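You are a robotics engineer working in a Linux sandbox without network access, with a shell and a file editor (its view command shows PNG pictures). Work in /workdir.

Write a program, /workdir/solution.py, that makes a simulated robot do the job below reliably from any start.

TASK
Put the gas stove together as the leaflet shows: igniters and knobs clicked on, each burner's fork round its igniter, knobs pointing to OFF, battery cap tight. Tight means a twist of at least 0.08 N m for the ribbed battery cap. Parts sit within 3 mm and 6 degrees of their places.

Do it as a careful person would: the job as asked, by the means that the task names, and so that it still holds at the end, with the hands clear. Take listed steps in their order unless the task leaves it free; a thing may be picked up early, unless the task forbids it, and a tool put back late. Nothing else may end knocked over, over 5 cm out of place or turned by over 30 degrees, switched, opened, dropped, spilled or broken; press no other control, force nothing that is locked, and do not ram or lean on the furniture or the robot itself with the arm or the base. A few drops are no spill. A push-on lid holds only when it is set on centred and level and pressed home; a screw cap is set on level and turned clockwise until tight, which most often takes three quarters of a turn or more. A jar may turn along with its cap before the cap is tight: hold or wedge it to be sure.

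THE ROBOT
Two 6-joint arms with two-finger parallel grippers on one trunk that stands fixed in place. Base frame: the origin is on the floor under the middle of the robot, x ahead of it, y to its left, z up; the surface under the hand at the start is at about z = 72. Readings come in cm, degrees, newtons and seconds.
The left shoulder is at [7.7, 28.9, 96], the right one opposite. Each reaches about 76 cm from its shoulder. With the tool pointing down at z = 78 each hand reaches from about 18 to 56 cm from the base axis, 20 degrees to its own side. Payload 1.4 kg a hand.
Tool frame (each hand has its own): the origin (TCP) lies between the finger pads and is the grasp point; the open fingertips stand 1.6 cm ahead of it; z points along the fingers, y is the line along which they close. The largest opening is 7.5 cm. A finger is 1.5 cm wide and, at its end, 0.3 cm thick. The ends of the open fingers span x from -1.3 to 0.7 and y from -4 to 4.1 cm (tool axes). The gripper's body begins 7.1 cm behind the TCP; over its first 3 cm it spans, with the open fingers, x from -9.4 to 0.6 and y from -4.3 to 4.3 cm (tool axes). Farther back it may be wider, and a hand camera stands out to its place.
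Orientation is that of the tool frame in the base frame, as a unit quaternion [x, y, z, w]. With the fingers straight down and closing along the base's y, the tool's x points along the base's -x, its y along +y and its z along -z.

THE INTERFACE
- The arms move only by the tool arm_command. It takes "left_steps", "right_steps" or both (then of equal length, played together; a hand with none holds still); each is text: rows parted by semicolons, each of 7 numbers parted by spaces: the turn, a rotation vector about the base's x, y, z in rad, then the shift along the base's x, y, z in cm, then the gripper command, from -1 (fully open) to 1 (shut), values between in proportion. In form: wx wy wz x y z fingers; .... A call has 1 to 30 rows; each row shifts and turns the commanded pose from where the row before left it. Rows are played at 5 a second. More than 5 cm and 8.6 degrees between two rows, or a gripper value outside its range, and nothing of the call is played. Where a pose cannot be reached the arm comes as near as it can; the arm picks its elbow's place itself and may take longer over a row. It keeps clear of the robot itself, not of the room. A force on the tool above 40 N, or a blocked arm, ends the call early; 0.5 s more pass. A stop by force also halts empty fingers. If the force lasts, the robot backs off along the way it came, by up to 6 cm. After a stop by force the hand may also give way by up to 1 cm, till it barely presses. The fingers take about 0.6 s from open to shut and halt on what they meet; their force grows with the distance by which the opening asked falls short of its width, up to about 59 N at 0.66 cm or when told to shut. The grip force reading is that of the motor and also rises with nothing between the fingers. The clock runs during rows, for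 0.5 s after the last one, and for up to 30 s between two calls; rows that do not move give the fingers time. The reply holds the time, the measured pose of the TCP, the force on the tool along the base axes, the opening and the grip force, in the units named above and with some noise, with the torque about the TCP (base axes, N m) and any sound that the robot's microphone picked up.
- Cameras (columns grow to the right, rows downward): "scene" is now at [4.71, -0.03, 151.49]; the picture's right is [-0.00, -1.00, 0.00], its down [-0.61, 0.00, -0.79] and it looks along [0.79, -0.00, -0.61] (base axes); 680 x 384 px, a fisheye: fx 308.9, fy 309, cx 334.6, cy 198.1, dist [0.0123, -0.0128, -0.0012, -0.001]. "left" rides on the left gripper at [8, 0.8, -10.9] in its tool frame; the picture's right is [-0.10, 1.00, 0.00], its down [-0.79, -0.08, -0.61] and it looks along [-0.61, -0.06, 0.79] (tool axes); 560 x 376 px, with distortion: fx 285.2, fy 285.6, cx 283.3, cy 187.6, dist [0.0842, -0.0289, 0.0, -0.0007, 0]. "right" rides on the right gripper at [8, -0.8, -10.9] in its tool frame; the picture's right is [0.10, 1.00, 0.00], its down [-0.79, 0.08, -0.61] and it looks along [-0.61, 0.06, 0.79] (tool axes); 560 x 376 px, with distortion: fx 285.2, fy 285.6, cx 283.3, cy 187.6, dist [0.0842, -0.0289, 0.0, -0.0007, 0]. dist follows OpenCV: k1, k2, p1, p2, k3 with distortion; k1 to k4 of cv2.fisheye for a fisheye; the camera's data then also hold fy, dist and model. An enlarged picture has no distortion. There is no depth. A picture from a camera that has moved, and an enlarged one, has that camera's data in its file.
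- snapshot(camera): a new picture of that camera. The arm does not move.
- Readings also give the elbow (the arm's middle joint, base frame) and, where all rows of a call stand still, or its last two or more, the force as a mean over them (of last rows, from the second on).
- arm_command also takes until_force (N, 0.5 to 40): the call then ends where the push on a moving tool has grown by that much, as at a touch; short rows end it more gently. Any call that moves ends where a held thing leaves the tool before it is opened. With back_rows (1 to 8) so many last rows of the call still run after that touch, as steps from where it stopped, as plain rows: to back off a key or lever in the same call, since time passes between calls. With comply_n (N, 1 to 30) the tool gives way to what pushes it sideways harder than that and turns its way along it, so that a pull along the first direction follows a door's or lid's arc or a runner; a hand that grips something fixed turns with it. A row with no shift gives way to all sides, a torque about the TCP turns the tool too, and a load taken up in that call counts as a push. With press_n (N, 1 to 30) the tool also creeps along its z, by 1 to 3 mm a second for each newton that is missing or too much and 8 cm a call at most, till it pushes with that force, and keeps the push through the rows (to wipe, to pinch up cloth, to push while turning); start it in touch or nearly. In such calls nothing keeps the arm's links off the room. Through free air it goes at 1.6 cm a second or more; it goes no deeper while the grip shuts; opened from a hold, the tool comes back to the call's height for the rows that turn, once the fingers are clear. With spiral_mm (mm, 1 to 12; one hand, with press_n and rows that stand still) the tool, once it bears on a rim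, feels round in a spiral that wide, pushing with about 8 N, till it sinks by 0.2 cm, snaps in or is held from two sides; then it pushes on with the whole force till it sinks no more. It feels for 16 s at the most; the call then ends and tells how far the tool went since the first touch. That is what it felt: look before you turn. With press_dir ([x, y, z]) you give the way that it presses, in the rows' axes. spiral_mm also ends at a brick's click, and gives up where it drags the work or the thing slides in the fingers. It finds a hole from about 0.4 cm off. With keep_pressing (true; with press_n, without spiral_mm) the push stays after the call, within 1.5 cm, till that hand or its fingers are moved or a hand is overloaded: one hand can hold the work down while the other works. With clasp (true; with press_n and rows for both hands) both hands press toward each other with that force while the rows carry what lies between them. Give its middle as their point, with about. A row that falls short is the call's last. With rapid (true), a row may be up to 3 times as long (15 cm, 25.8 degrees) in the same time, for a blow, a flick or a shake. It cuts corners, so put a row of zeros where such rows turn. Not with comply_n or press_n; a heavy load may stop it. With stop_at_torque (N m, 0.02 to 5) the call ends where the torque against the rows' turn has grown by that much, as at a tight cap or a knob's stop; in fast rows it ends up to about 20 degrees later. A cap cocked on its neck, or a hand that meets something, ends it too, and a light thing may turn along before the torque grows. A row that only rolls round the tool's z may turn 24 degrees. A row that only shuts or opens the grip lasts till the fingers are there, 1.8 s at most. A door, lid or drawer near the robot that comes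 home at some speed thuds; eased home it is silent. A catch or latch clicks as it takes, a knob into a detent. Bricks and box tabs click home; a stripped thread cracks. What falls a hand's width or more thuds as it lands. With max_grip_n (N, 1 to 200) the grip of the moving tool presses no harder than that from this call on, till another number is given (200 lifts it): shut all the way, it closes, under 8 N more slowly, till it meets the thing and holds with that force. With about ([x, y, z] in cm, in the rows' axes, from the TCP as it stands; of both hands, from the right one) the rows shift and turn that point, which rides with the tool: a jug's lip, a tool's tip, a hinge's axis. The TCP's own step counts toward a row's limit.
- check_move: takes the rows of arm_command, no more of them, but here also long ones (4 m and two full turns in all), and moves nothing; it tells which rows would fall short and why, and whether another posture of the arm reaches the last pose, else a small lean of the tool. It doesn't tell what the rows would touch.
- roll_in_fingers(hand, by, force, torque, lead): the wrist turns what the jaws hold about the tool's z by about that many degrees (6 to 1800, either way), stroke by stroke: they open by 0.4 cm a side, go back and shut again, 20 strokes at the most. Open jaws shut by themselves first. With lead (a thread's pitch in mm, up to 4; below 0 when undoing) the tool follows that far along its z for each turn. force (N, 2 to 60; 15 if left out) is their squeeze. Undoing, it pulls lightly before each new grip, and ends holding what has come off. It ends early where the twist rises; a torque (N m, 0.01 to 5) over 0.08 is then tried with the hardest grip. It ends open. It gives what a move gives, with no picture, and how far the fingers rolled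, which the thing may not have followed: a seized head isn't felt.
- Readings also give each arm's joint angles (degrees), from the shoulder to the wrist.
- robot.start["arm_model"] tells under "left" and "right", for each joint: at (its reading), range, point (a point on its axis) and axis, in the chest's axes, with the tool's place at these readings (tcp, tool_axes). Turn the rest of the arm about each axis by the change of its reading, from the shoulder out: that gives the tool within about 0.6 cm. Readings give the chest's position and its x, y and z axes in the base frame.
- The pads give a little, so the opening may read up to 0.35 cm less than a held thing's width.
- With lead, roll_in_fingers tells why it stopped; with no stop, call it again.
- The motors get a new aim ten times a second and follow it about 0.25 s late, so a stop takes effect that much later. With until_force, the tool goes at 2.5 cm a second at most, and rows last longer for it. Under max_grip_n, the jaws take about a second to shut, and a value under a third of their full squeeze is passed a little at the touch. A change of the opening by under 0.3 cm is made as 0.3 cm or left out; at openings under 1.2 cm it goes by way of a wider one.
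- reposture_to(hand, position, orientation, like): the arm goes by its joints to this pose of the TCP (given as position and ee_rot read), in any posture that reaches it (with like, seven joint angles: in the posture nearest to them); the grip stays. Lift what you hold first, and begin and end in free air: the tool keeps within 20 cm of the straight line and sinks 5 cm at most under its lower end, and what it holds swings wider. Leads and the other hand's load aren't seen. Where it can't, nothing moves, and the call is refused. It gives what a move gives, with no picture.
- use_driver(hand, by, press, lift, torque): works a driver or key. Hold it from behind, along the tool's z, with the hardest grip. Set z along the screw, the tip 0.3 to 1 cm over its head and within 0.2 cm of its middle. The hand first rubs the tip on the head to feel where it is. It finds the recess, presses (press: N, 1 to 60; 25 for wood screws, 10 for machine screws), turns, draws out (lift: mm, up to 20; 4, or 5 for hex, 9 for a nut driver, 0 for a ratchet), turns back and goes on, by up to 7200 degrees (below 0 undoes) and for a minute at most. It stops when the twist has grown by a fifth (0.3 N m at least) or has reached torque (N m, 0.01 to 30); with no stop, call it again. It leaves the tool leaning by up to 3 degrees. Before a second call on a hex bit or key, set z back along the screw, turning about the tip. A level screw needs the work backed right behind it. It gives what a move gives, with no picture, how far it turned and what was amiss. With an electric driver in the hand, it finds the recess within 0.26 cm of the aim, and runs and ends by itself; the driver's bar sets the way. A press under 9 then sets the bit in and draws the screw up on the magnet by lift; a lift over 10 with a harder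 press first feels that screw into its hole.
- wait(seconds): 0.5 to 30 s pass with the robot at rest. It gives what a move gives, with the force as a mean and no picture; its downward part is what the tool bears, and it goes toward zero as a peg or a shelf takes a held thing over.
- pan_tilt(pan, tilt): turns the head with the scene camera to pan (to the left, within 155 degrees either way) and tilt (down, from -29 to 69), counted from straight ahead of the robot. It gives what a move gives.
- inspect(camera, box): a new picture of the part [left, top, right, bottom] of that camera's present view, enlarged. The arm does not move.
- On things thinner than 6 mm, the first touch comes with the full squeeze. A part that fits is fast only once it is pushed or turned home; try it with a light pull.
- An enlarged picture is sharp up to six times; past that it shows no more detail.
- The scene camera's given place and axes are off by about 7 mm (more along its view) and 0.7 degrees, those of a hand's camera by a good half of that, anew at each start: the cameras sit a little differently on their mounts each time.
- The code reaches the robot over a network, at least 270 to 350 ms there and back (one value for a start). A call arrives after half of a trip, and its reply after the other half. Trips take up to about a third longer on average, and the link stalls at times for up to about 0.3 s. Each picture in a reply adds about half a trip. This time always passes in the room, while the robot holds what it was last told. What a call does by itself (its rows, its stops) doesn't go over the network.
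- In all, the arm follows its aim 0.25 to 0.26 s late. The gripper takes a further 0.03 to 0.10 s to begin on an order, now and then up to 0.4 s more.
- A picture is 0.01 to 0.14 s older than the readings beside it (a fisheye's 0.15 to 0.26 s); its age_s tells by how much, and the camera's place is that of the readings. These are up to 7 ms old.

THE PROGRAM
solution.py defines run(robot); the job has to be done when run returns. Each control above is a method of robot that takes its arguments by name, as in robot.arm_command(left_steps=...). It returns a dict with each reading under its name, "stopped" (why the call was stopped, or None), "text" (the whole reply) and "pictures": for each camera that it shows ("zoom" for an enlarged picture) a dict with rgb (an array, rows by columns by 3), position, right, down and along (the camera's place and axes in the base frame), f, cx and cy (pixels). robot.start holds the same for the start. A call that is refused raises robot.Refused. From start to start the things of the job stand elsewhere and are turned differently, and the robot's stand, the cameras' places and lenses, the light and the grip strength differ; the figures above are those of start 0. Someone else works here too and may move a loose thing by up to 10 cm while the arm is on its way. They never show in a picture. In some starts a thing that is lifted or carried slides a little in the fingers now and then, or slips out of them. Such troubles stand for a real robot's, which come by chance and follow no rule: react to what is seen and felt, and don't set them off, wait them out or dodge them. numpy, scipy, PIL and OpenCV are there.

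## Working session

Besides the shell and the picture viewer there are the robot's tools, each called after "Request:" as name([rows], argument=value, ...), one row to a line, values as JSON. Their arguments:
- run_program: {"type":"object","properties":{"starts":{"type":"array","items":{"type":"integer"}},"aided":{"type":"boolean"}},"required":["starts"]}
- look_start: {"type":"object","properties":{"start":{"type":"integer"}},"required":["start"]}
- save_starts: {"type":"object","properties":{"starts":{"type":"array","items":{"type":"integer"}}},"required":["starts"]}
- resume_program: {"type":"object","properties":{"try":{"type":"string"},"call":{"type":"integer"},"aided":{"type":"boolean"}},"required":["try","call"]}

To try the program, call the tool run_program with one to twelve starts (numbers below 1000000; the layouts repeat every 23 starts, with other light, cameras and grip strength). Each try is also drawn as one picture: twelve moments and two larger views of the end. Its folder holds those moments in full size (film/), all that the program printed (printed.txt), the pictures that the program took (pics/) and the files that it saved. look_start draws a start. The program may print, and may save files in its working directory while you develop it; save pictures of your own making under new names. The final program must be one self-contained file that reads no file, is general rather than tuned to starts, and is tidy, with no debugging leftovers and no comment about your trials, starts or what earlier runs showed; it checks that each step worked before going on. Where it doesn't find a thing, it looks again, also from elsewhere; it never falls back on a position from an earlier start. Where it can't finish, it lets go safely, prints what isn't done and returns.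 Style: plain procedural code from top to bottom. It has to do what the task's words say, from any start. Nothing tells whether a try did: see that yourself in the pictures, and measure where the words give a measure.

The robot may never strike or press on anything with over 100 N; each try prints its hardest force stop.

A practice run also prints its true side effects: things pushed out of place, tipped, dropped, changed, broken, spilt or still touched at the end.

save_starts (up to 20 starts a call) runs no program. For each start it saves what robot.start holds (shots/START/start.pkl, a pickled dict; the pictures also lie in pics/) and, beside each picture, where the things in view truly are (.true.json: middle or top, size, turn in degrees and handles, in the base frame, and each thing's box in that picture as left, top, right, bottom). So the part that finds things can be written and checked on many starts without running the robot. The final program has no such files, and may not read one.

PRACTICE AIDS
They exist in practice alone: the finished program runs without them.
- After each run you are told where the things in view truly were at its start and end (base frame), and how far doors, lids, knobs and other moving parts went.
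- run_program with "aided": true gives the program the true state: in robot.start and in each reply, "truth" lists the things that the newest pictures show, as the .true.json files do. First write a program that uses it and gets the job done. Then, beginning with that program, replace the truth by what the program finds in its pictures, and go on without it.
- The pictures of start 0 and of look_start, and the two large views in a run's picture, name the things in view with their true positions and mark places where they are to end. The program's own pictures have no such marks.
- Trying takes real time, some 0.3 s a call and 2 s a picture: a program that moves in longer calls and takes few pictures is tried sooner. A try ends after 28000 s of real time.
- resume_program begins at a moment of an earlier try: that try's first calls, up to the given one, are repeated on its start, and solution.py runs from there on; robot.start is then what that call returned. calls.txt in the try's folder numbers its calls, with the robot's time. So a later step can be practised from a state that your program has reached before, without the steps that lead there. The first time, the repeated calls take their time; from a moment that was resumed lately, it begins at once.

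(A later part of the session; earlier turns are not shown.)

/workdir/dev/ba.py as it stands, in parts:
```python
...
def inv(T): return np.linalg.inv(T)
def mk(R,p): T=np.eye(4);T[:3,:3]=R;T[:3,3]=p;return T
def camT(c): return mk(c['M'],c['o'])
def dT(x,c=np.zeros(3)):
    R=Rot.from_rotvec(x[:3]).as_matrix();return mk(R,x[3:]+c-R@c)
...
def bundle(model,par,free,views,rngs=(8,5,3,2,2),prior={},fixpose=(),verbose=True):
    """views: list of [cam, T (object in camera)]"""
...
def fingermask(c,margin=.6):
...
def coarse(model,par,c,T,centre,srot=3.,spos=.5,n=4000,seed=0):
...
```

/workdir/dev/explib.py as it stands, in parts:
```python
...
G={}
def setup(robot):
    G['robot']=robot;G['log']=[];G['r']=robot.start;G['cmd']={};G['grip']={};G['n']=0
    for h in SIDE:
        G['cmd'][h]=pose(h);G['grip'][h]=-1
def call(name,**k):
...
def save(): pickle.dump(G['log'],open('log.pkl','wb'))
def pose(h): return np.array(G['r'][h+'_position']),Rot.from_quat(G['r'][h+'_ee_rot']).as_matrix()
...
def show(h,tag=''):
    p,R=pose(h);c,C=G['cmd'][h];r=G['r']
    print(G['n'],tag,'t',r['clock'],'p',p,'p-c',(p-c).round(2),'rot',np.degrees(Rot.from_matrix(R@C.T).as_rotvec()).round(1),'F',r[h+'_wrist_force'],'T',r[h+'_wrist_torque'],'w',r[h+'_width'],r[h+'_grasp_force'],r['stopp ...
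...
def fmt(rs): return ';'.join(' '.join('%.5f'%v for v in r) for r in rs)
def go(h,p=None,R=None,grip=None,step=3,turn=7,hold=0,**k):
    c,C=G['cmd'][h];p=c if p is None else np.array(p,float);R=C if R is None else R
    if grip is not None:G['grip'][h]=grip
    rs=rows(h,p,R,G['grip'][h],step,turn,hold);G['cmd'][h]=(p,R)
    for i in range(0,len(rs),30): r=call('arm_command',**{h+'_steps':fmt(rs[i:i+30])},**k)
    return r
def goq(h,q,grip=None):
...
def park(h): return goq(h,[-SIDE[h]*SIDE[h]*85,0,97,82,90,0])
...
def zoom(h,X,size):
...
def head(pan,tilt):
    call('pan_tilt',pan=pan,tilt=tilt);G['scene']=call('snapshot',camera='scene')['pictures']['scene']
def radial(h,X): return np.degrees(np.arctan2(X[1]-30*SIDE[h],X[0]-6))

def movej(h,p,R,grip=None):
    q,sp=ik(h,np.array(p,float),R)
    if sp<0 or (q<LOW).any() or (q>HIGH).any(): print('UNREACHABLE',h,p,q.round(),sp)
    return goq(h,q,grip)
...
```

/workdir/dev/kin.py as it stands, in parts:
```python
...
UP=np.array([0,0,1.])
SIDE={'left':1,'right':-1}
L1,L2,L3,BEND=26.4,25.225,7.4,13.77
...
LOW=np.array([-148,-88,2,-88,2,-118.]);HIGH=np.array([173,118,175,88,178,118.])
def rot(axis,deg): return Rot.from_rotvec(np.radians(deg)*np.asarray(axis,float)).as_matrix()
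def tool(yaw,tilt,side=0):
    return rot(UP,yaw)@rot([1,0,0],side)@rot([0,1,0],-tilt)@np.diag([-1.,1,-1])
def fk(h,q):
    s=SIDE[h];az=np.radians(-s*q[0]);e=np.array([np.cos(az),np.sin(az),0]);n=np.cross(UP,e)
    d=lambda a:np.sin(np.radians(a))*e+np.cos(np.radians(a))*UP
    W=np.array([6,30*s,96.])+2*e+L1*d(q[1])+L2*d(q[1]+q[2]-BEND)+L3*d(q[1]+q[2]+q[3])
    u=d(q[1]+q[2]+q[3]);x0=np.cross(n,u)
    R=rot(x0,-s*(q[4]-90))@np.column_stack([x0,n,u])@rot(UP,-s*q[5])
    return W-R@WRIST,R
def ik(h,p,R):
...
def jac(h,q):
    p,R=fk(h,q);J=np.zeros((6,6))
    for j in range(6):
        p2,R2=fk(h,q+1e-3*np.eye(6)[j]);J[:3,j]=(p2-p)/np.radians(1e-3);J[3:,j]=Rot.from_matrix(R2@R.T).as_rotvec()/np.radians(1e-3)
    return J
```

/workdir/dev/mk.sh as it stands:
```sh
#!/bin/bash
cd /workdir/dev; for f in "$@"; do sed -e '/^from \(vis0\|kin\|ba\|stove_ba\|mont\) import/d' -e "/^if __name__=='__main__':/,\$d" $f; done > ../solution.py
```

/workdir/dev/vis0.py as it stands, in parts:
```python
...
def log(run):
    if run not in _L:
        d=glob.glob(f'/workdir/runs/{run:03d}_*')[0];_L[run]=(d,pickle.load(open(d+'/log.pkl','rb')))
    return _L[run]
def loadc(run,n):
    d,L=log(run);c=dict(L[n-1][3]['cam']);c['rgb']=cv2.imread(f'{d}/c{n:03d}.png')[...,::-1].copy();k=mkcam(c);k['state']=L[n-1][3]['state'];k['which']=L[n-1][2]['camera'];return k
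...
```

Request:
run_program(starts=[0], aided=true)

```text
start 0: the program ran to its end; ended at 48 s after 38 calls; force stops 0; side effects: none; picture: runs/008_start0/film.png
truly, at the start (base frame, cm): cream gas stove middle [61.2, 4.7, 75.9], turned -85.0 degrees; brass mixer tube middle [36.6, 14.8, 74.6], turned -75.0 degrees; drip ring middle [41.0, 45.6, 72.9], turned -88.0 degrees; large burner head middle [58.4, 33.6, 73.4], turned -64.0 degrees; large flame ring middle [49.2, 33.0, 72.6], turned -89.0 degrees; large burner cap middle [37.1, 31.5, 72.7], turned -92.0 degrees; black pan support middle [62.6, 52.5, 74.4], turned -97.0 degrees; chrome knob bezel middle [34.8, 23.2, 72.4], turned -78.0 degrees; brass mixer tube middle [41.9, -4.5, 74.6], turned -75.0 degrees; drip ring middle [44.8, -42.6, 72.9], turned -107.0 degrees; small burner head middle [56.9, -28.3, 73.4], turned -82.0 degrees; small flame ring middle [46.8, -23.9, 72.6], turned -99.0 degrees; small burner cap middle [36.7, -22.2, 72.7], turned -84.0 degrees; black pan support middle [64.9, -43.3, 74.4], turned -92.0 degrees; chrome knob bezel middle [39.3, -14.3, 72.4], turned -102.0 degrees; green igniter battery middle [39.3, 5.1, 75.1], turned -75.0 degrees
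truly, at the end (base frame, cm): cream gas stove middle [54.1, 4.7, 75.9], turned -85.0 degrees; brass mixer tube middle [36.4, 14.9, 74.6], turned -81.0 degrees; drip ring middle [41.0, 45.6, 72.9], turned -88.0 degrees; large burner head middle [58.4, 33.6, 73.4], turned -64.0 degrees; large flame ring middle [49.2, 33.0, 72.6], turned -89.0 degrees; large burner cap middle [37.1, 31.5, 72.7], turned -92.0 degrees; black pan support middle [62.6, 52.5, 74.4], turned -97.0 degrees; chrome knob bezel middle [34.8, 23.2, 72.4], turned -78.0 degrees; brass mixer tube middle [39.6, -4.9, 74.6], turned -81.0 degrees; small burner head middle [56.9, -28.3, 73.4], turned -82.0 degrees; small flame ring middle [46.8, -23.9, 72.6], turned -99.0 degrees; small burner cap middle [36.7, -22.2, 72.7], turned -84.0 degrees; black pan support middle [64.9, -43.3, 74.4], turned -92.0 degrees; chrome knob bezel middle [39.3, -14.3, 72.4], turned -102.0 degrees; green igniter battery middle [38.0, 5.0, 75.1], turned -81.0 degrees; black stove knob middle [69.7, 36.3, 73.3], turned -119.0 degrees
 t 13.5 p [51.5  15.48 79.48] p-c [ 0.42 -0.27  2.06] rot [-0.6 -0.8  0.1] F [-1.1, -0.5, 9.4] T [0.18, 0.09, 0.09] w 4.9 0.1  
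11 shut t 15.2 p [51.61 15.4  79.48] p-c [ 0.53 -0.35  2.06] rot [-0.8 -1.2 -0. ] F [-1.9, -1.2, 9.1] T [0.01, 0.06, 0.05] w 2.89 58.8  
right [53.91709419 -4.82097726 78.15      ] [53.66940657 -3.73308206 80.27863679]
20  t 27.7 p [53.85 -3.56 80.72] p-c [0.28 0.76 1.46] rot [ 1.2 -0.1  0.1] F [3.1, 2.7, 7.4] T [0.11, 0.18, 0.06] w 4.9 0.1  
21 shut t 29.5 p [54.   -3.88 80.75] p-c [0.43 0.44 1.49] rot [ 1.2 -0.6 -0. ] F [2.1, 2.1, 5.9] T [0.01, 0.22, -0.02] w 2.86 59.2  
23  t 31.6 p [51.44 15.19 79.47] p-c [ 1.86 -0.56  1.25] rot [-1.3 -3.3  0.1] F [5.2, -1.5, 3.8] T [0.19, 0.19, 0.13] w 2.89 59.2  
23  t 31.6 p [53.82 -3.78 80.88] p-c [1.75 0.54 0.82] rot [ 2.2 -2.9  0. ] F [8.2, 3.6, 2.3] T [-0.01, 0.17, 0.1] w 2.86 59.1  
   stove [([61.2, 4.7, 75.9], -85.0, 0)]
25  t 33.7 p [51.34 15.16 79.5 ] p-c [ 3.26 -0.59  0.48] rot [-1.9 -6.2  0.4] F [11.5, -3.0, -4.6] T [0.22, 0.1, -0.01] w 2.89 58.6  
25  t 33.7 p [53.64 -3.71 81.  ] p-c [3.07 0.61 0.14] rot [ 3.3 -5.2  0.1] F [12.2, 2.5, -3.5] T [0.32, 0.12, 0.24] w 2.86 59.1  
   stove [([61.2, 4.7, 75.9], -85.0, 0)]
27  t 35.8 p [50.32 15.29 79.52] p-c [ 3.74 -0.46 -0.3 ] rot [-2.  -7.3  0.8] F [12.7, -3.5, -6.8] T [0.08, -0.24, 0.02] w 2.89 58.8  
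27  t 35.8 p [52.59 -3.61 81.02] p-c [ 3.52  0.71 -0.64] rot [ 3.2 -6.  -0.7] F [13.3, 4.0, -6.2] T [0.47, -0.07, 0.13] w 2.86 58.9  
   stove [([59.9, 4.7, 75.9], -85.0, 0)]
29  t 38.0 p [48.33 15.34 79.64] p-c [ 3.25 -0.41 -0.98] rot [-1.8 -5.8  1.6] F [13.7, -3.2, -9.2] T [-0.23, -0.02, 0.14] w 2.86 58.3  
29  t 38.0 p [50.54 -3.53 81.  ] p-c [ 2.97  0.79 -1.46] rot [ 2.6 -4.6 -1.5] F [12.1, 5.1, -6.7] T [0.36, -0.04, -0.05] w 2.86 58.8  
   stove [([57.7, 4.7, 76.0], -86.0, 0)]
31  t 40.1 p [46.24 15.31 79.67] p-c [ 2.66 -0.44 -0.95] rot [-1.8 -4.2  2.3] F [11.6, -3.6, -11.6] T [0.15, -0.16, 0.28] w 2.86 58.7  
31  t 40.1 p [48.47 -3.55 81.  ] p-c [ 2.4   0.77 -1.46] rot [ 2.5 -3.4 -2. ] F [10.3, 6.2, -8.0] T [-0.03, -0.25, -0.22] w 2.86 58.9  
   stove [([56.0, 4.7, 75.9], -86.0, 0)]
33  t 42.0 p [44.48 15.32 79.68] p-c [ 2.4  -0.43 -0.94] rot [-2.2 -3.4  2.8] F [13.0, -3.7, -14.1] T [-0.12, 0.05, 0.51] w 2.86 59.4  
33  t 42.0 p [46.69 -3.48 81.04] p-c [ 2.12  0.84 -1.42] rot [ 2.4 -2.5 -2.1] F [10.2, 6.5, -3.4] T [0.03, -0.31, -0.11] w 2.86 58.1  
   stove [([54.2, 4.7, 75.9], -85.0, 0)]
   stove [([54.1, 4.7, 75.9], -85.0, 0)]
```

```bash
cd /workdir; head -40 runs/008_start0/printed.txt | cut -c1-220
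```

```text
left [52.17397933 15.1029167  78.15      ] [51.42462278 15.48717084 78.94716974]
10  t 13.5 p [51.5  15.48 79.48] p-c [ 0.42 -0.27  2.06] rot [-0.6 -0.8  0.1] F [-1.1, -0.5, 9.4] T [0.18, 0.09, 0.09] w 4.9 0.1  
11 shut t 15.2 p [51.61 15.4  79.48] p-c [ 0.53 -0.35  2.06] rot [-0.8 -1.2 -0. ] F [-1.9, -1.2, 9.1] T [0.01, 0.06, 0.05] w 2.89 58.8  
right [53.91709419 -4.82097726 78.15      ] [53.66940657 -3.73308206 80.27863679]
20  t 27.7 p [53.85 -3.56 80.72] p-c [0.28 0.76 1.46] rot [ 1.2 -0.1  0.1] F [3.1, 2.7, 7.4] T [0.11, 0.18, 0.06] w 4.9 0.1  
21 shut t 29.5 p [54.   -3.88 80.75] p-c [0.43 0.44 1.49] rot [ 1.2 -0.6 -0. ] F [2.1, 2.1, 5.9] T [0.01, 0.22, -0.02] w 2.86 59.2  
23  t 31.6 p [51.44 15.19 79.47] p-c [ 1.86 -0.56  1.25] rot [-1.3 -3.3  0.1] F [5.2, -1.5, 3.8] T [0.19, 0.19, 0.13] w 2.89 59.2  
23  t 31.6 p [53.82 -3.78 80.88] p-c [1.75 0.54 0.82] rot [ 2.2 -2.9  0. ] F [8.2, 3.6, 2.3] T [-0.01, 0.17, 0.1] w 2.86 59.1  
   stove [([61.2, 4.7, 75.9], -85.0, 0)]
25  t 33.7 p [51.34 15.16 79.5 ] p-c [ 3.26 -0.59  0.48] rot [-1.9 -6.2  0.4] F [11.5, -3.0, -4.6] T [0.22, 0.1, -0.01] w 2.89 58.6  
25  t 33.7 p [53.64 -3.71 81.  ] p-c [3.07 0.61 0.14] rot [ 3.3 -5.2  0.1] F [12.2, 2.5, -3.5] T [0.32, 0.12, 0.24] w 2.86 59.1  
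   stove [([61.2, 4.7, 75.9], -85.0, 0)]
27  t 35.8 p [50.32 15.29 79.52] p-c [ 3.74 -0.46 -0.3 ] rot [-2.  -7.3  0.8] F [12.7, -3.5, -6.8] T [0.08, -0.24, 0.02] w 2.89 58.8  
27  t 35.8 p [52.59 -3.61 81.02] p-c [ 3.52  0.71 -0.64] rot [ 3.2 -6.  -0.7] F [13.3, 4.0, -6.2] T [0.47, -0.07, 0.13] w 2.86 58.9  
   stove [([59.9, 4.7, 75.9], -85.0, 0)]
29  t 38.0 p [48.33 15.34 79.64] p-c [ 3.25 -0.41 -0.98] rot [-1.8 -5.8  1.6] F [13.7, -3.2, -9.2] T [-0.23, -0.02, 0.14] w 2.86 58.3  
29  t 38.0 p [50.54 -3.53 81.  ] p-c [ 2.97  0.79 -1.46] rot [ 2.6 -4.6 -1.5] F [12.1, 5.1, -6.7] T [0.36, -0.04, -0.05] w 2.86 58.8  
   stove [([57.7, 4.7, 76.0], -86.0, 0)]
31  t 40.1 p [46.24 15.31 79.67] p-c [ 2.66 -0.44 -0.95] rot [-1.8 -4.2  2.3] F [11.6, -3.6, -11.6] T [0.15, -0.16, 0.28] w 2.86 58.7  
31  t 40.1 p [48.47 -3.55 81.  ] p-c [ 2.4   0.77 -1.46] rot [ 2.5 -3.4 -2. ] F [10.3, 6.2, -8.0] T [-0.03, -0.25, -0.22] w 2.86 58.9  
   stove [([56.0, 4.7, 75.9], -86.0, 0)]
33  t 42.0 p [44.48 15.32 79.68] p-c [ 2.4  -0.43 -0.94] rot [-2.2 -3.4  2.8] F [13.0, -3.7, -14.1] T [-0.12, 0.05, 0.51] w 2.86 59.4  
33  t 42.0 p [46.69 -3.48 81.04] p-c [ 2.12  0.84 -1.42] rot [ 2.4 -2.5 -2.1] F [10.2, 6.5, -3.4] T [0.03, -0.31, -0.11] w 2.86 58.1  
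   stove [([54.2, 4.7, 75.9], -85.0, 0)]
   stove [([54.1, 4.7, 75.9], -85.0, 0)]
```

```bash
cd /workdir/dev; cat > e5.py <<'E'
def run(robot):
    setup(robot);rg=np.random.default_rng(1)
    for h in SIDE: park(h)
    head(0,50);zoom('scene',[61,5,77],150)
    for h in ('right','left'):
        p=np.array([50,-8+20.*(h=='left'),91]);R=tool(radial(h,p),22)
        movej(h,p+[-3,0,2],R)
        call('reposture_to',hand=h,position=p.tolist(),orientation=Rot.from_matrix(R).as_quat().tolist());G['cmd'][h]=(p,R);show(h)
        q0=ik(h,p,R)[0];sg=np.array([1,1,-1,1,1,1.])
        if h=='right':
            for a in list(range(1,8))+list(range(6,-8,-1))+list(range(-6,3)):
                goq(h,q0+sg*.4*a);call('snapshot',camera=h)
        print('poses from',G['n'])
        n=0
        while n<16:
            p=np.array([rg.uniform(35,58),rg.uniform(-15,25),rg.uniform(85,95)]);R=tool(rg.uniform(-55,55),rg.uniform(0,35),rg.uniform(-15,15))
            q,sp=ik(h,p,R)
            if sp<1 or (q<LOW+3).any() or (q>HIGH-3).any():continue
            o=p+R@[8,0,-10.9];d=np.array([61,5,78])-o;v=R.T@d/np.linalg.norm(d)
            if v@np.array([-.5,0,.866])<.9:continue
            goq(h,q);go(h,hold=1);call('snapshot',camera=h);n+=1
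        park(h)
    save()
E
./mk.sh kin.py explib.py e5.py
```

```text
(no output)
```

Request:
run_program(starts=[0,5])

```text
start 0: the program ran to its end; ended at 204 s after 167 calls; force stops 0; side effects: none; picture: runs/009_start0/film.png
truly, at the start (base frame, cm): cream gas stove middle [61.2, 4.7, 75.9], turned -85.0 degrees; brass mixer tube middle [36.6, 14.8, 74.6], turned -75.0 degrees; drip ring middle [41.0, 45.6, 72.9], turned -88.0 degrees; large burner head middle [58.4, 33.6, 73.4], turned -64.0 degrees; large flame ring middle [49.2, 33.0, 72.6], turned -89.0 degrees; large burner cap middle [37.1, 31.5, 72.7], turned -92.0 degrees; black pan support middle [62.6, 52.5, 74.4], turned -97.0 degrees; chrome knob bezel middle [34.8, 23.2, 72.4], turned -78.0 degrees; brass mixer tube middle [41.9, -4.5, 74.6], turned -75.0 degrees; drip ring middle [44.8, -42.6, 72.9], turned -107.0 degrees; small burner head middle [56.9, -28.3, 73.4], turned -82.0 degrees; small flame ring middle [46.8, -23.9, 72.6], turned -99.0 degrees; small burner cap middle [36.7, -22.2, 72.7], turned -84.0 degrees; black pan support middle [64.9, -43.3, 74.4], turned -92.0 degrees; chrome knob bezel middle [39.3, -14.3, 72.4], turned -102.0 degrees; green igniter battery middle [39.3, 5.1, 75.1], turned -75.0 degrees
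truly, at the end (base frame, cm): cream gas stove middle [61.2, 4.7, 75.9], turned -85.0 degrees; brass mixer tube middle [36.6, 14.8, 74.6], turned -75.0 degrees; drip ring middle [41.0, 45.6, 72.9], turned -88.0 degrees; large burner head middle [58.4, 33.6, 73.4], turned -64.0 degrees; large flame ring middle [49.2, 33.0, 72.6], turned -89.0 degrees; large burner cap middle [37.1, 31.5, 72.7], turned -92.0 degrees; black pan support middle [62.6, 52.5, 74.4], turned -97.0 degrees; chrome knob bezel middle [34.8, 23.2, 72.4], turned -78.0 degrees; brass mixer tube middle [41.9, -4.5, 74.6], turned -75.0 degrees; drip ring middle [44.8, -42.6, 72.9], turned -107.0 degrees; small burner head middle [56.9, -28.3, 73.4], turned -82.0 degrees; small flame ring middle [46.8, -23.9, 72.6], turned -99.0 degrees; small burner cap middle [36.7, -22.2, 72.7], turned -84.0 degrees; black pan support middle [64.9, -43.3, 74.4], turned -92.0 degrees; chrome knob bezel middle [39.3, -14.3, 72.4], turned -102.0 degrees; green igniter battery middle [39.3, 5.1, 75.1], turned -75.0 degrees
7  t 17.6 p [49.25 -7.91 91.06] p-c [-0.75  0.09  0.06] rot [ 0.2  0.9 -0.3] F [-7.3, -2.8, -3.0] T [0.03, 0.04, -0.04] w 7.51 0.0  
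poses from 67
118  t 135.7 p [48.95 11.87 91.06] p-c [-1.05 -0.13  0.06] rot [ 0.2  1.1 -0.2] F [-5.4, 1.0, -2.2] T [0.0, 0.08, 0.01] w 7.51 0.1  
poses from 118

start 5: the program ran to its end; ended at 206 s after 167 calls; force stops 0; side effects: none; picture: runs/009_start5/film.png
truly, at the start (base frame, cm): cream gas stove middle [61.5, 2.7, 75.9], turned -90.0 degrees; brass mixer tube middle [44.6, 9.4, 74.6], turned -92.0 degrees; drip ring middle [41.5, 51.6, 72.9], turned -100.0 degrees; large burner head middle [60.4, 30.1, 73.4], turned -110.0 degrees; large flame ring middle [49.5, 32.8, 72.6], turned -58.0 degrees; large burner cap middle [38.4, 35.4, 72.7], turned -104.0 degrees; black pan support middle [65.0, 50.9, 74.4], turned -81.0 degrees; chrome knob bezel middle [35.4, 20.5, 72.4], turned -112.0 degrees; brass mixer tube middle [43.9, -10.6, 74.6], turned -92.0 degrees; drip ring middle [41.5, -37.9, 72.9], turned -78.0 degrees; small burner head middle [60.2, -23.8, 73.4], turned -88.0 degrees; small flame ring middle [48.2, -24.0, 72.6], turned -83.0 degrees; small burner cap middle [36.5, -23.7, 72.7], turned -98.0 degrees; black pan support middle [61.7, -37.1, 74.4], turned -95.0 degrees; chrome knob bezel middle [35.0, -8.5, 72.4], turned -96.0 degrees; green igniter battery middle [44.2, -0.6, 75.1], turned -92.0 degrees
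truly, at the end (base frame, cm): cream gas stove middle [61.5, 2.7, 75.9], turned -90.0 degrees; brass mixer tube middle [44.6, 9.4, 74.6], turned -92.0 degrees; drip ring middle [41.5, 51.6, 72.9], turned -100.0 degrees; large burner head middle [60.4, 30.1, 73.4], turned -110.0 degrees; large flame ring middle [49.5, 32.8, 72.6], turned -58.0 degrees; large burner cap middle [38.4, 35.4, 72.7], turned -104.0 degrees; black pan support middle [65.0, 50.9, 74.4], turned -81.0 degrees; chrome knob bezel middle [35.4, 20.5, 72.4], turned -112.0 degrees; brass mixer tube middle [43.9, -10.6, 74.6], turned -92.0 degrees; drip ring middle [41.5, -37.9, 72.9], turned -78.0 degrees; small burner head middle [60.2, -23.8, 73.4], turned -88.0 degrees; small flame ring middle [48.2, -24.0, 72.6], turned -83.0 degrees; small burner cap middle [36.5, -23.7, 72.7], turned -98.0 degrees; black pan support middle [61.7, -37.1, 74.4], turned -95.0 degrees; chrome knob bezel middle [35.0, -8.5, 72.4], turned -96.0 degrees; green igniter battery middle [44.2, -0.6, 75.1], turned -92.0 degrees
7  t 16.2 p [49.08 -8.06 91.04] p-c [-0.92 -0.06  0.04] rot [-0.4  1.2 -0.4] F [-6.3, -3.5, -2.4] T [-0.01, 0.1, -0.02] w 7.5 0.1  
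poses from 67
118  t 136.5 p [48.98 12.02 91.07] p-c [-1.02  0.02  0.07] rot [0.2 1.4 0.2] F [-5.1, 2.1, -1.1] T [-0.01, 0.11, 0.01] w 7.5 0.1  
poses from 118
```

```bash
cd /workdir; ls runs
```

```text
002_start1
003_start0
004_start0
005_start0
006_start0
007_start0
008_start0
009_start0
009_start5
```

```bash
cd /workdir/dev; python3 - <<'E'
s=open('vis0.py').read()
s=s.replace("d=glob.glob(f'/workdir/runs/{run:03d}_*')[0];","d=glob.glob(f'/workdir/runs/{run:03d}_*' if isinstance(run,int) else f'/workdir/runs/{run}')[0];")
open('vis0.py','w').write(s)
E
cat > /tmp/t.py <<'E'
import sys;sys.path.insert(0,'/workdir/dev')
from stove_ba import *
run=sys.argv[1];c0,yaw={'009_start0':([61.2,4.68,72],-85.2),'009_start5':([61.5,2.7,72],-90)}[run]
Rs=rot(UP,yaw);S=mk(Rs,np.array(c0)+Rs@[-1.15,0,0])
d,L=log(run);out=[];last={}
for n,name,k,r,cmd in L:
    if name=='snapshot' and k['camera']!='scene':
        c=loadc(run,n);fingermask(c);h=c['which'];p=np.array(c['state'][h+'_position']);T0=inv(camT(c))@S
        if h in last and n<68: T1=last[h]@T0
        else: T1=coarse(model,par,c,T0,(p-c['o'])@c['M'],n=2500)
        v=[[c,T1]];obs,rs=bundle(model,par,[],v,(6,4,2),verbose=False);T=v[0][1];last[h]=T@inv(T0)
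        out.append(dict(n=n,h=h,cam=camT(c),true=S@inv(T),state=c['state'],cmd=cmd[h],rms=np.median(np.abs(rs[0]))*1.48,cnt=len(rs[0])))
pickle.dump(out,open(f'/tmp/{run}.pkl','wb'))
E
export OMP_NUM_THREADS=1 OPENBLAS_NUM_THREADS=1; python3 /tmp/t.py 009_start0 & python3 /tmp/t.py 009_start5; wait
cat > /tmp/t2.py <<'E'
import sys;sys.path.insert(0,'/workdir/dev')
from ba import *
np.set_printoptions(linewidth=200,suppress=True)
def mount(h):
    s=SIDE[h];M=np.array([[-.1*s,1,0],[-.79,-.08*s,-.61],[-.61,-.06*s,.79]]).T;u,_,v=np.linalg.svd(M);return mk(u@v,[8,.8*s,-10.9])
for run in ('009_start0','009_start5'):
    O=pickle.load(open(f'/tmp/{run}.pkl','rb'));h='right'
    A=[o for o in O if o['n']<68]
    M=np.mean([inv(mk(Rot.from_quat(o['state'][h+'_ee_rot']).as_matrix(),o['state'][h+'_position']))@o['cam'] for o in O if o['h']==h],0);u,_,v=np.linalg.svd(M[:3,:3]);M[:3,:3]=u@v
    if run[-1]=='0':print(M.round(4))
    Q=lambda T:ik(h,(T@inv(M))[:3,3],(T@inv(M))[:3,:3])[0]
    q0=Q(A[0]['cam']);d0=Q(A[0]['true'])-q0
    for o in A[::1 if run[-1]=='0' else 3]:
        q=Q(o['cam']);print(o['n'],'cmd-q',(ik(h,*o['cmd'])[0]-q).round(2),'q',(q-q0).round(2),'true-q',(Q(o['true'])-q-d0).round(2),round(o['rms'],2))
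E
python3 /tmp/t2.py
```

```text
[[  0.0978  -0.7867  -0.6095   8.0242]
 [  0.9952   0.0773   0.06    -0.8096]
 [ -0.0001  -0.6124   0.7905 -10.9636]
 [  0.       0.       0.       1.    ]]
9 cmd-q [-0.03  1.31 -1.46  0.18  0.54 -0.32] q [0. 0. 0. 0. 0. 0.] true-q [0. 0. 0. 0. 0. 0.] 0.25
11 cmd-q [ 0.16  1.47 -1.21  0.51  0.69  0.06] q [ 0.21  0.24 -0.65  0.07  0.24  0.01] true-q [-0.19 -0.1   0.09 -0.04 -0.01 -0.03] 0.24
13 cmd-q [ 0.51  1.84 -1.57  0.91  1.    0.43] q [ 0.25  0.26 -0.69  0.07  0.34  0.05] true-q [-0.23 -0.08  0.07 -0.03 -0.02 -0.06] 0.24
15 cmd-q [ 0.48  1.31 -1.15  0.56  0.9   0.54] q [ 0.69  1.2  -1.51  0.82  0.84  0.34] true-q [-0.24 -0.02 -0.05 -0.   -0.01 -0.07] 0.24
17 cmd-q [ 0.57  1.72 -1.56  0.99  1.05  0.63] q [ 1.    1.19 -1.5   0.79  1.09  0.64] true-q [-0.26 -0.   -0.11  0.06 -0.02 -0.1 ] 0.25
19 cmd-q [ 0.51  1.37 -1.33  0.7   0.9   0.68] q [ 1.45  1.94 -2.13  1.48  1.64  0.99] true-q [-0.19 -0.03 -0.08  0.06  0.07  0.01] 0.22
21 cmd-q [ 0.55  1.74 -1.7   0.97  0.94  0.6 ] q [ 1.82  1.97 -2.16  1.61  2.    1.47] true-q [-0.28 -0.03 -0.05 -0.02  0.02 -0.11] 0.23
23 cmd-q [ 0.17  1.21 -0.84  0.19  0.48  0.2 ] q [ 1.8   2.1  -2.62  1.99  2.06  1.48] true-q [-0.17 -0.02 -0.1   0.04  0.05 -0.03] 0.2
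25 cmd-q [-0.12  0.79 -0.36 -0.21  0.08 -0.16] q [ 1.69  2.12 -2.7   1.99  2.05  1.43] true-q [-0.05 -0.02 -0.07  0.06  0.07  0.04] 0.22
27 cmd-q [-0.34  0.37  0.08 -0.64 -0.24 -0.54] q [ 1.5   2.13 -2.74  2.02  1.97  1.42] true-q [ 0.13 -0.01 -0.06  0.05  0.15  0.05] 0.23
29 cmd-q [-0.49 -0.05  0.54 -0.45 -0.52 -0.53] q [ 1.26  2.16 -2.8   1.42  1.85  1.01] true-q [ 0.16 -0.05  0.11 -0.08  0.2   0.05] 0.22
31 cmd-q [-0.4  -0.33  0.72 -0.76 -0.77 -0.38] q [ 0.77  2.04 -2.58  1.33  1.71  0.45] true-q [ 0.23  0.07 -0.09  0.01  0.32  0.18] 0.23
33 cmd-q [-0.47 -0.83  1.33 -1.25 -0.6  -0.5 ] q [ 0.43  2.14 -2.78  1.42  1.13  0.18] true-q [ 0.23  0.    0.07 -0.04  0.32  0.18] 0.24
35 cmd-q [-0.43 -1.15  1.31 -1.27 -0.58 -0.52] q [-0.    2.06 -2.37  1.05  0.71 -0.2 ] true-q [ 0.2   0.12 -0.06 -0.01  0.27  0.12] 0.25
37 cmd-q [-0.47 -1.52  1.09 -0.99 -0.85 -0.56] q [-0.36  2.03 -1.75  0.37  0.58 -0.57] true-q [ 0.23  0.1   0.03 -0.08  0.27  0.14] 0.23
39 cmd-q [-0.41 -1.95  1.59 -1.27 -0.67 -0.65] q [-0.82  2.06 -1.85  0.25  0.   -0.87] true-q [ 0.26  0.03  0.17 -0.12  0.33  0.22] 0.22
41 cmd-q [-0.48 -2.09  0.85 -0.59 -0.74 -0.74] q [-1.15  1.79 -0.71 -0.83 -0.33 -1.18] true-q [ 0.24  0.15 -0.02  0.02  0.27  0.16] 0.21
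43 cmd-q [-0.62 -1.72  0.55 -0.46 -0.93 -0.8 ] q [-1.42  1.02 -0.01 -1.37 -0.54 -1.52] true-q [ 0.25  0.16  0.02 -0.06  0.26  0.17] 0.24
45 cmd-q [-0.47 -2.08  0.88 -0.75 -0.82 -0.79] q [-1.97  0.99  0.06 -1.48 -1.04 -1.93] true-q [ 0.27  0.13  0.04 -0.02  0.3   0.2 ] 0.25
47 cmd-q [-0.61 -1.85  0.73 -0.62 -1.   -0.95] q [-2.23  0.36  0.61 -2.01 -1.26 -2.17] true-q [ 0.25  0.06  0.15 -0.08  0.29  0.16] 0.23
49 cmd-q [-0.44 -2.1   1.04 -0.96 -0.74 -0.49] q [-2.8   0.2   0.7  -2.07 -1.92 -3.03] true-q [ 0.25  0.14 -0.09  0.18  0.31  0.15] 0.18
51 cmd-q [-0.11 -1.67  0.55 -0.49 -0.39 -0.15] q [-2.72  0.18  0.79 -2.14 -1.87 -2.97] true-q [ 0.18  0.12 -0.06  0.16  0.25  0.09] 0.19
53 cmd-q [ 0.07 -1.29  0.1  -0.01 -0.04  0.23] q [-2.51  0.2   0.84 -2.21 -1.83 -2.95] true-q [-0.05  0.07 -0.09  0.21  0.2   0.06] 0.18
55 cmd-q [ 0.4  -0.88 -0.3   0.39  0.34  0.6 ] q [-2.43  0.19  0.84 -2.22 -1.81 -2.93] true-q [-0.12  0.09 -0.13  0.26  0.17  0.02] 0.2
57 cmd-q [ 0.5  -0.46 -0.74  0.78  0.65  0.55] q [-2.13  0.17  0.88 -2.21 -1.72 -2.47] true-q [-0.15  0.14 -0.07  0.03  0.03 -0.01] 0.21
59 cmd-q [ 0.47 -0.12 -1.    1.11  0.65  0.55] q [-1.7   0.23  0.74 -2.14 -1.31 -2.07] true-q [-0.17  0.05  0.07 -0.05  0.03  0.01] 0.23
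61 cmd-q [ 0.47  0.28 -1.37  1.09  0.84  0.5 ] q [-1.31  0.23  0.72 -1.72 -1.11 -1.62] true-q [-0.19  0.03  0.15 -0.15  0.01 -0.05] 0.26
63 cmd-q [ 0.41  0.66 -1.13  0.66  0.7   0.63] q [-0.84  0.25  0.07 -0.88 -0.56 -1.36] true-q [-0.2   0.    0.03 -0.05  0.03 -0.02] 0.25
65 cmd-q [ 0.47  1.09 -1.1   0.46  0.72  0.69] q [-0.51  0.22 -0.36 -0.29 -0.18 -1.02] true-q [-0.2   0.07 -0.18  0.06  0.01 -0.02] 0.24
67 cmd-q [ 0.45  1.32 -0.98  0.48  0.72  0.68] q [-0.08  0.39 -0.88  0.1   0.21 -0.6 ] true-q [-0.2  -0.03 -0.03  0.02  0.03 -0.04] 0.25
9 cmd-q [-0.07  1.25 -1.47 -0.57  0.26 -0.32] q [0. 0. 0. 0. 0. 0.] true-q [0. 0. 0. 0. 0. 0.] 0.21
15 cmd-q [ 0.55  1.7  -1.69  0.59  0.82  0.83] q [ 0.58  0.75 -0.97  0.04  0.64  0.05] true-q [-0.13 -0.06  0.06 -0.   -0.08 -0.09] 0.18
21 cmd-q [ 0.61  1.56 -1.31  0.58  0.86  0.66] q [ 1.73  2.09 -2.55  1.25  1.8   1.43] true-q [-0.14  0.09 -0.09 -0.01 -0.07 -0.07] 0.16
27 cmd-q [-0.28  0.26  0.13 -0.74 -0.24 -0.44] q [ 1.41  2.19 -2.8   1.37  1.7   1.33] true-q [ 0.19  0.03 -0.01  0.01  0.03  0.03] 0.19
33 cmd-q [-0.68 -0.75  0.74 -0.72 -0.9  -0.8 ] q [ 0.62  2.01 -2.21  0.15  1.15  0.48] true-q [ 0.18  0.16 -0.18  0.1   0.1  -0.01] 0.18
39 cmd-q [-0.59 -1.91  0.88 -0.85 -0.67 -0.62] q [-0.68  1.97 -1.14 -0.92 -0.28 -0.9 ] true-q [ 0.19  0.11  0.04 -0.03  0.11  0.  ] 0.22
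45 cmd-q [-0.55 -2.21  0.89 -0.82 -0.55 -0.64] q [-1.91  1.07  0.04 -2.15 -1.59 -2.07] true-q [ 0.21  0.06 -0.04  0.08  0.18  0.02] 0.2
51 cmd-q [-0.1  -1.4   0.39 -0.36 -0.1  -0.17] q [-2.76 -0.15  0.94 -3.02 -2.44 -2.95] true-q [ 0.08 -0.    0.05  0.04  0.05 -0.08] 0.18
57 cmd-q [ 0.48 -0.26 -0.71  0.79  0.52  0.68] q [-2.15 -0.08  0.84 -2.96 -1.86 -2.6 ] true-q [-0.19 -0.08  0.13 -0.02 -0.06 -0.16] 0.19
63 cmd-q [ 0.59  0.9  -1.4   0.87  0.63  0.61] q [-1.06 -0.05  0.34 -1.84 -0.77 -1.33] true-q [-0.16 -0.04  0.11 -0.08 -0.05 -0.1 ] 0.21
```

```bash
cd /workdir/dev; cat > /tmp/t3.py <<'E'
import sys;sys.path.insert(0,'/workdir/dev')
from ba import *
np.set_printoptions(linewidth=200,suppress=True)
for run in ('009_start0','009_start5'):
  for h in SIDE:
    O=[o for o in pickle.load(open(f'/tmp/{run}.pkl','rb')) if o['h']==h and o['n']>66 and o['rms']<.45]
    M=np.mean([inv(mk(Rot.from_quat(o['state'][h+'_ee_rot']).as_matrix(),o['state'][h+'_position']))@o['cam'] for o in O],0);u,_,v=np.linalg.svd(M[:3,:3]);M[:3,:3]=u@v
    if run[-1]=='0':print(h,M[:3,3].round(3),np.degrees(Rot.from_matrix(M[:3,:3]).as_rotvec()).round(3))
    for o in O:
        T=o['cam']@inv(M);o['q']=ik(h,T[:3,3],T[:3,:3])[0];o['s']=np.clip((ik(h,*o['cmd'])[0]-o['q'])/[.45,1.3,1.2,.8,.7,.6],-1,1)
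        q=o['q'];a=np.radians([q[1],q[1]+q[2]-BEND,q[1]+q[2]+q[3]]);g=np.sin(a);o['g']=np.array([0,g[0]*.6+g[1]*.4+g[2]*.15,g[1]*.7+g[2]*.3,g[2],0,0])
    def res(x,lev):
        out=[]
        for o in O:
            q=o['q']+x[:6]
            if lev>0:q=q-o['s']*x[18:24]
            if lev>1:q=q+o['g']*x[24:30]
            p,R=fk(h,q);T=dT(np.r_[np.radians(x[12:15]),x[15:18]],np.array([60,0,78.]))@mk(R,p)@M@dT(np.r_[np.radians(x[6:9]),x[9:12]])
            a,b=T@inv(M),o['true']@inv(M)
            out.append(np.r_[a[:3,3]-b[:3,3],np.degrees(Rot.from_matrix(a[:3,:3]@b[:3,:3].T).as_rotvec())])
        return np.array(out)
    sd=np.r_[[3]*6,[.4]*3,[.3]*3,[.5]*3,[.5]*3,[.3]*6,[1]*6]
    for lev in (0,1,2):
        f=least_squares(lambda x:np.r_[(res(x,lev)/[.1,.1,.1,.15,.15,.15]).ravel(),x/sd],np.zeros(30),loss='soft_l1');r=res(f.x,lev)
        print(run,h,len(O),lev,'rms',np.sqrt((r**2).mean(0)).round(2),'med',np.median(abs(r),0).round(2))
    print('    q',f.x[:6].round(2),'mount',f.x[6:12].round(2),'world',f.x[12:18].round(2),'play',f.x[18:24].round(2),'sag',f.x[25:28].round(2))
E
python3 /tmp/t3.py
cat > e6.py <<'E'
def qnow(h): return ik(h,*pose(h))[0]
def qrows(h,qs):
    ps=[G['cmd'][h]]+[fk(h,q) for q in qs]
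    rs=[np.r_[Rot.from_matrix(b[1]@a[1].T).as_rotvec(),b[0]-a[0],G['grip'][h]] for a,b in zip(ps,ps[1:])]
    G['cmd'][h]=ps[-1];return call('arm_command',**{h+'_steps':fmt(rs)})
def run(robot):
    setup(robot);h='right'
    p=np.array([52,-8,90.]);R=tool(radial(h,p),22)
    movej(h,p+[-3,0,2],R)
    call('reposture_to',hand=h,position=p.tolist(),orientation=Rot.from_matrix(R).as_quat().tolist());G['cmd'][h]=(p,R)
    qrows(h,[qnow(h)]*2);q0=qnow(h);J=jac(h,q0)[:3]*np.pi/180;print(q0.round(1),J.round(2))
    def moved(j,p0):
        d=pose(h)[0]-p0;a=d@J[:,j]/(J[:,j]@J[:,j]);return '%.2f/%.2f'%(a,np.linalg.norm(d-a*J[:,j]))
    for j,amps,holds in ((3,(1.2,1.4,1.6,1.8,2,2.3,2.6,3,3.5),1),(2,(1.8,2.1,2.4,2.7,3,3.4),1),(1,(2.2,2.5,2.8,3.1,3.5,3.9),1),(0,(.6,.8,1,1.3,1.6),1),(4,(1,1.3,1.6,2,2.5),1),(3,(1,1.2,1.4,1.6,1.8,2),2)):
        print('joint',j,'rows',holds)
        for X in amps:
            o=[]
            for sg in (1,1,-1,-1):
                q=qnow(h);p0=pose(h)[0];qrows(h,[q+sg*X*np.eye(6)[j]]*holds+[q]);o.append(moved(j,p0))
            print('  ',X,o)
    save()
E
./mk.sh kin.py explib.py e6.py
```

```text
left [  8.03    0.706 -10.954] [-28.468 -31.371  91.745]
009_start0 left 15 0 rms [0.05 0.09 0.08 0.15 0.1  0.15] med [0.04 0.07 0.04 0.12 0.07 0.08]
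009_start0 left 15 1 rms [0.03 0.05 0.07 0.12 0.07 0.09] med [0.01 0.03 0.04 0.05 0.05 0.07]
009_start0 left 15 2 rms [0.02 0.05 0.06 0.1  0.06 0.09] med [0.01 0.04 0.02 0.05 0.03 0.07]
    q [-0.02 -0.18  0.27 -1.68 -0.15  0.45] mount [-0.55 -0.12 -0.11  0.   -0.   -0.49] world [ 0.17 -0.93 -0.08 -0.15  0.17  0.56] play [0.21 0.05 0.01 0.07 0.11 0.08] sag [0.8  0.12 0.4 ]
right [  8.021  -0.8   -10.954] [-30.575 -27.742  81.092]
009_start0 right 13 0 rms [0.07 0.1  0.07 0.13 0.07 0.18] med [0.06 0.08 0.04 0.09 0.05 0.11]
009_start0 right 13 1 rms [0.05 0.04 0.04 0.09 0.06 0.04] med [0.03 0.03 0.02 0.07 0.04 0.03]
009_start0 right 13 2 rms [0.04 0.04 0.04 0.08 0.05 0.04] med [0.04 0.03 0.02 0.05 0.03 0.03]
    q [-0.06  0.06  0.75  2.3   0.16 -0.97] mount [ 0.25 -0.02  0.08 -0.37 -0.01 -0.65] world [-0.53 -0.49  0.14  1.35  0.12  0.08] play [ 0.22  0.09 -0.01 -0.03  0.12  0.12] sag [ 0.45 -0.04  0.27]
009_start5 left 16 0 rms [0.05 0.08 0.07 0.18 0.08 0.15] med [0.03 0.05 0.04 0.12 0.04 0.08]
009_start5 left 16 1 rms [0.04 0.05 0.06 0.15 0.05 0.09] med [0.02 0.04 0.02 0.05 0.04 0.05]
009_start5 left 16 2 rms [0.04 0.05 0.05 0.15 0.05 0.09] med [0.01 0.04 0.04 0.04 0.04 0.05]
    q [ 0.35  0.29  0.16 -2.68 -0.3  -1.  ] mount [ 0.03  0.17  0.03  0.32  0.18 -0.1 ] world [ 0.01 -0.83 -0.06 -0.37  0.24  0.72] play [0.19 0.04 0.04 0.05 0.13 0.1 ] sag [0.51 0.1  0.27]
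009_start5 right 17 0 rms [0.07 0.08 0.05 0.1  0.09 0.16] med [0.06 0.07 0.02 0.05 0.04 0.13]
009_start5 right 17 1 rms [0.05 0.04 0.04 0.06 0.08 0.08] med [0.03 0.03 0.03 0.05 0.06 0.06]
009_start5 right 17 2 rms [0.04 0.04 0.03 0.05 0.05 0.08] med [0.03 0.02 0.02 0.04 0.05 0.06]
    q [-0.12 -0.49  0.12 -2.63 -0.56 -2.86] mount [-0.37  0.37  0.04  0.47  0.39 -0.06] world [-0.08 -0.42 -0.33 -0.75  0.06  0.04] play [0.21 0.05 0.03 0.05 0.13 0.11] sag [ 0.6 -0.   0.2]
```

Request:
run_program(starts=[0])

```text
start 0: the program ran to its end; ended at 195 s after 151 calls; force stops 0; side effects: none; picture: runs/010_start0/film.png
truly, at the start (base frame, cm): cream gas stove middle [61.2, 4.7, 75.9], turned -85.0 degrees; brass mixer tube middle [36.6, 14.8, 74.6], turned -75.0 degrees; drip ring middle [41.0, 45.6, 72.9], turned -88.0 degrees; large burner head middle [58.4, 33.6, 73.4], turned -64.0 degrees; large flame ring middle [49.2, 33.0, 72.6], turned -89.0 degrees; large burner cap middle [37.1, 31.5, 72.7], turned -92.0 degrees; black pan support middle [62.6, 52.5, 74.4], turned -97.0 degrees; chrome knob bezel middle [34.8, 23.2, 72.4], turned -78.0 degrees; brass mixer tube middle [41.9, -4.5, 74.6], turned -75.0 degrees; drip ring middle [44.8, -42.6, 72.9], turned -107.0 degrees; small burner head middle [56.9, -28.3, 73.4], turned -82.0 degrees; small flame ring middle [46.8, -23.9, 72.6], turned -99.0 degrees; small burner cap middle [36.7, -22.2, 72.7], turned -84.0 degrees; black pan support middle [64.9, -43.3, 74.4], turned -92.0 degrees; chrome knob bezel middle [39.3, -14.3, 72.4], turned -102.0 degrees; green igniter battery middle [39.3, 5.1, 75.1], turned -75.0 degrees
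truly, at the end (base frame, cm): cream gas stove middle [61.2, 4.7, 75.9], turned -85.0 degrees; brass mixer tube middle [36.6, 14.8, 74.6], turned -75.0 degrees; drip ring middle [41.0, 45.6, 72.9], turned -88.0 degrees; large burner head middle [58.4, 33.6, 73.4], turned -64.0 degrees; large flame ring middle [49.2, 33.0, 72.6], turned -89.0 degrees; large burner cap middle [37.1, 31.5, 72.7], turned -92.0 degrees; black pan support middle [62.6, 52.5, 74.4], turned -97.0 degrees; chrome knob bezel middle [34.8, 23.2, 72.4], turned -78.0 degrees; brass mixer tube middle [41.9, -4.5, 74.6], turned -75.0 degrees; drip ring middle [44.8, -42.6, 72.9], turned -107.0 degrees; small burner head middle [56.9, -28.3, 73.4], turned -82.0 degrees; small flame ring middle [46.8, -23.9, 72.6], turned -99.0 degrees; small burner cap middle [36.7, -22.2, 72.7], turned -84.0 degrees; black pan support middle [64.9, -43.3, 74.4], turned -92.0 degrees; chrome knob bezel middle [39.3, -14.3, 72.4], turned -102.0 degrees; green igniter battery middle [39.3, 5.1, 75.1], turned -75.0 degrees
4 60.7 52.4 90.3  0.5] [[-0.39 -0.09 -0.38 -0.38  0.13 -0.03]
 [ 0.8  -0.04 -0.19 -0.18 -0.26  0.07]
 [ 0.   -0.85 -0.53 -0.09  0.   -0.  ]]
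joint 3 rows 1
   1.2 ['0.06/0.04', '0.23/0.03', '-0.14/0.02', '-0.10/0.04']
   1.4 ['0.24/0.02', '0.30/0.01', '-0.26/0.03', '-0.38/0.01']
   1.6 ['0.23/0.03', '0.11/0.00', '-0.26/0.01', '-0.17/0.02']
   1.8 ['0.13/0.02', '0.18/0.03', '-0.39/0.03', '-0.20/0.04']
   2 ['0.45/0.03', '0.38/0.03', '-0.37/0.05', '-0.14/0.05']
   2.3 ['0.39/0.04', '0.24/0.03', '-0.37/0.05', '-0.45/0.02']
   2.6 ['1.07/0.05', '0.28/0.03', '-0.94/0.04', '-0.68/0.02']
   3 ['1.02/0.01', '0.70/0.02', '-1.00/0.04', '-0.55/0.02']
   3.5 ['0.74/0.03', '0.77/0.02', '-0.92/0.01', '-0.77/0.06']
joint 2 rows 1
   1.8 ['0.36/0.04', '0.92/0.03', '-0.15/0.04', '0.00/0.01']
   2.1 ['0.68/0.06', '0.63/0.00', '-0.28/0.01', '-0.29/0.01']
   2.4 ['0.04/0.02', '1.08/0.04', '-0.02/0.03', '-0.03/0.03']
   2.7 ['1.24/0.02', '0.64/0.11', '-0.15/0.00', '-0.11/0.07']
   3 ['1.02/0.11', '1.19/0.04', '-0.87/0.10', '-0.33/0.03']
   3.4 ['1.55/0.15', '1.84/0.14', '-0.70/0.09', '-0.30/0.03']
joint 1 rows 1
   2.2 ['0.10/0.09', '0.00/0.00', '-0.02/0.01', '-0.02/0.00']
   2.5 ['0.08/0.02', '-0.00/0.04', '-0.02/0.05', '0.02/0.03']
   2.8 ['0.09/0.02', '0.17/0.03', '-0.01/0.01', '0.01/0.02']
   3.1 ['0.61/0.09', '0.19/0.02', '-0.04/0.03', '0.00/0.04']
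   3.5 ['0.70/0.06', '0.75/0.15', '-0.05/0.01', '0.00/0.04']
   3.9 ['0.86/0.13', '0.43/0.07', '-0.16/0.05', '-0.11/0.03']
joint 0 rows 1
   0.6 ['0.02/0.00', '0.00/0.00', '0.00/0.00', '-0.03/0.02']
   0.8 ['0.05/0.01', '0.00/0.00', '0.00/0.01', '0.01/0.00']
   1 ['0.00/0.01', '0.05/0.01', '-0.02/0.01', '-0.03/0.00']
   1.3 ['0.05/0.00', '0.06/0.03', '-0.06/0.03', '-0.05/0.01']
   1.6 ['0.17/0.02', '0.12/0.02', '-0.11/0.02', '-0.14/0.03']
joint 4 rows 1
   1 ['0.12/0.00', '0.08/0.00', '-0.08/0.00', '0.08/0.00']
   1.3 ['0.20/0.02', '0.00/0.00', '-0.03/0.00', '0.00/0.00']
   1.6 ['0.06/0.01', '0.12/0.00', '-0.12/0.00', '-0.03/0.00']
   2 ['0.15/0.00', '0.29/0.01', '-0.57/0.02', '-0.23/0.04']
   2.5 ['0.56/0.03', '0.34/0.01', '-0.45/0.01', '-0.40/0.04']
joint 3 rows 2
   1 ['0.45/0.06', '0.48/0.03', '-0.45/0.04', '-0.39/0.04']
   1.2 ['0.59/0.05', '0.27/0.02', '-0.42/0.03', '-0.24/0.05']
   1.4 ['0.43/0.02', '0.15/0.03', '-0.31/0.02', '-0.16/0.03']
   1.6 ['0.73/0.08', '0.69/0.07', '-0.92/0.09', '-0.66/0.07']
   1.8 ['0.70/0.07', '0.89/0.08', '-0.84/0.09', '-0.74/0.08']
   2 ['0.78/0.08', '0.85/0.08', '-0.62/0.05', '-0.49/0.04']
```

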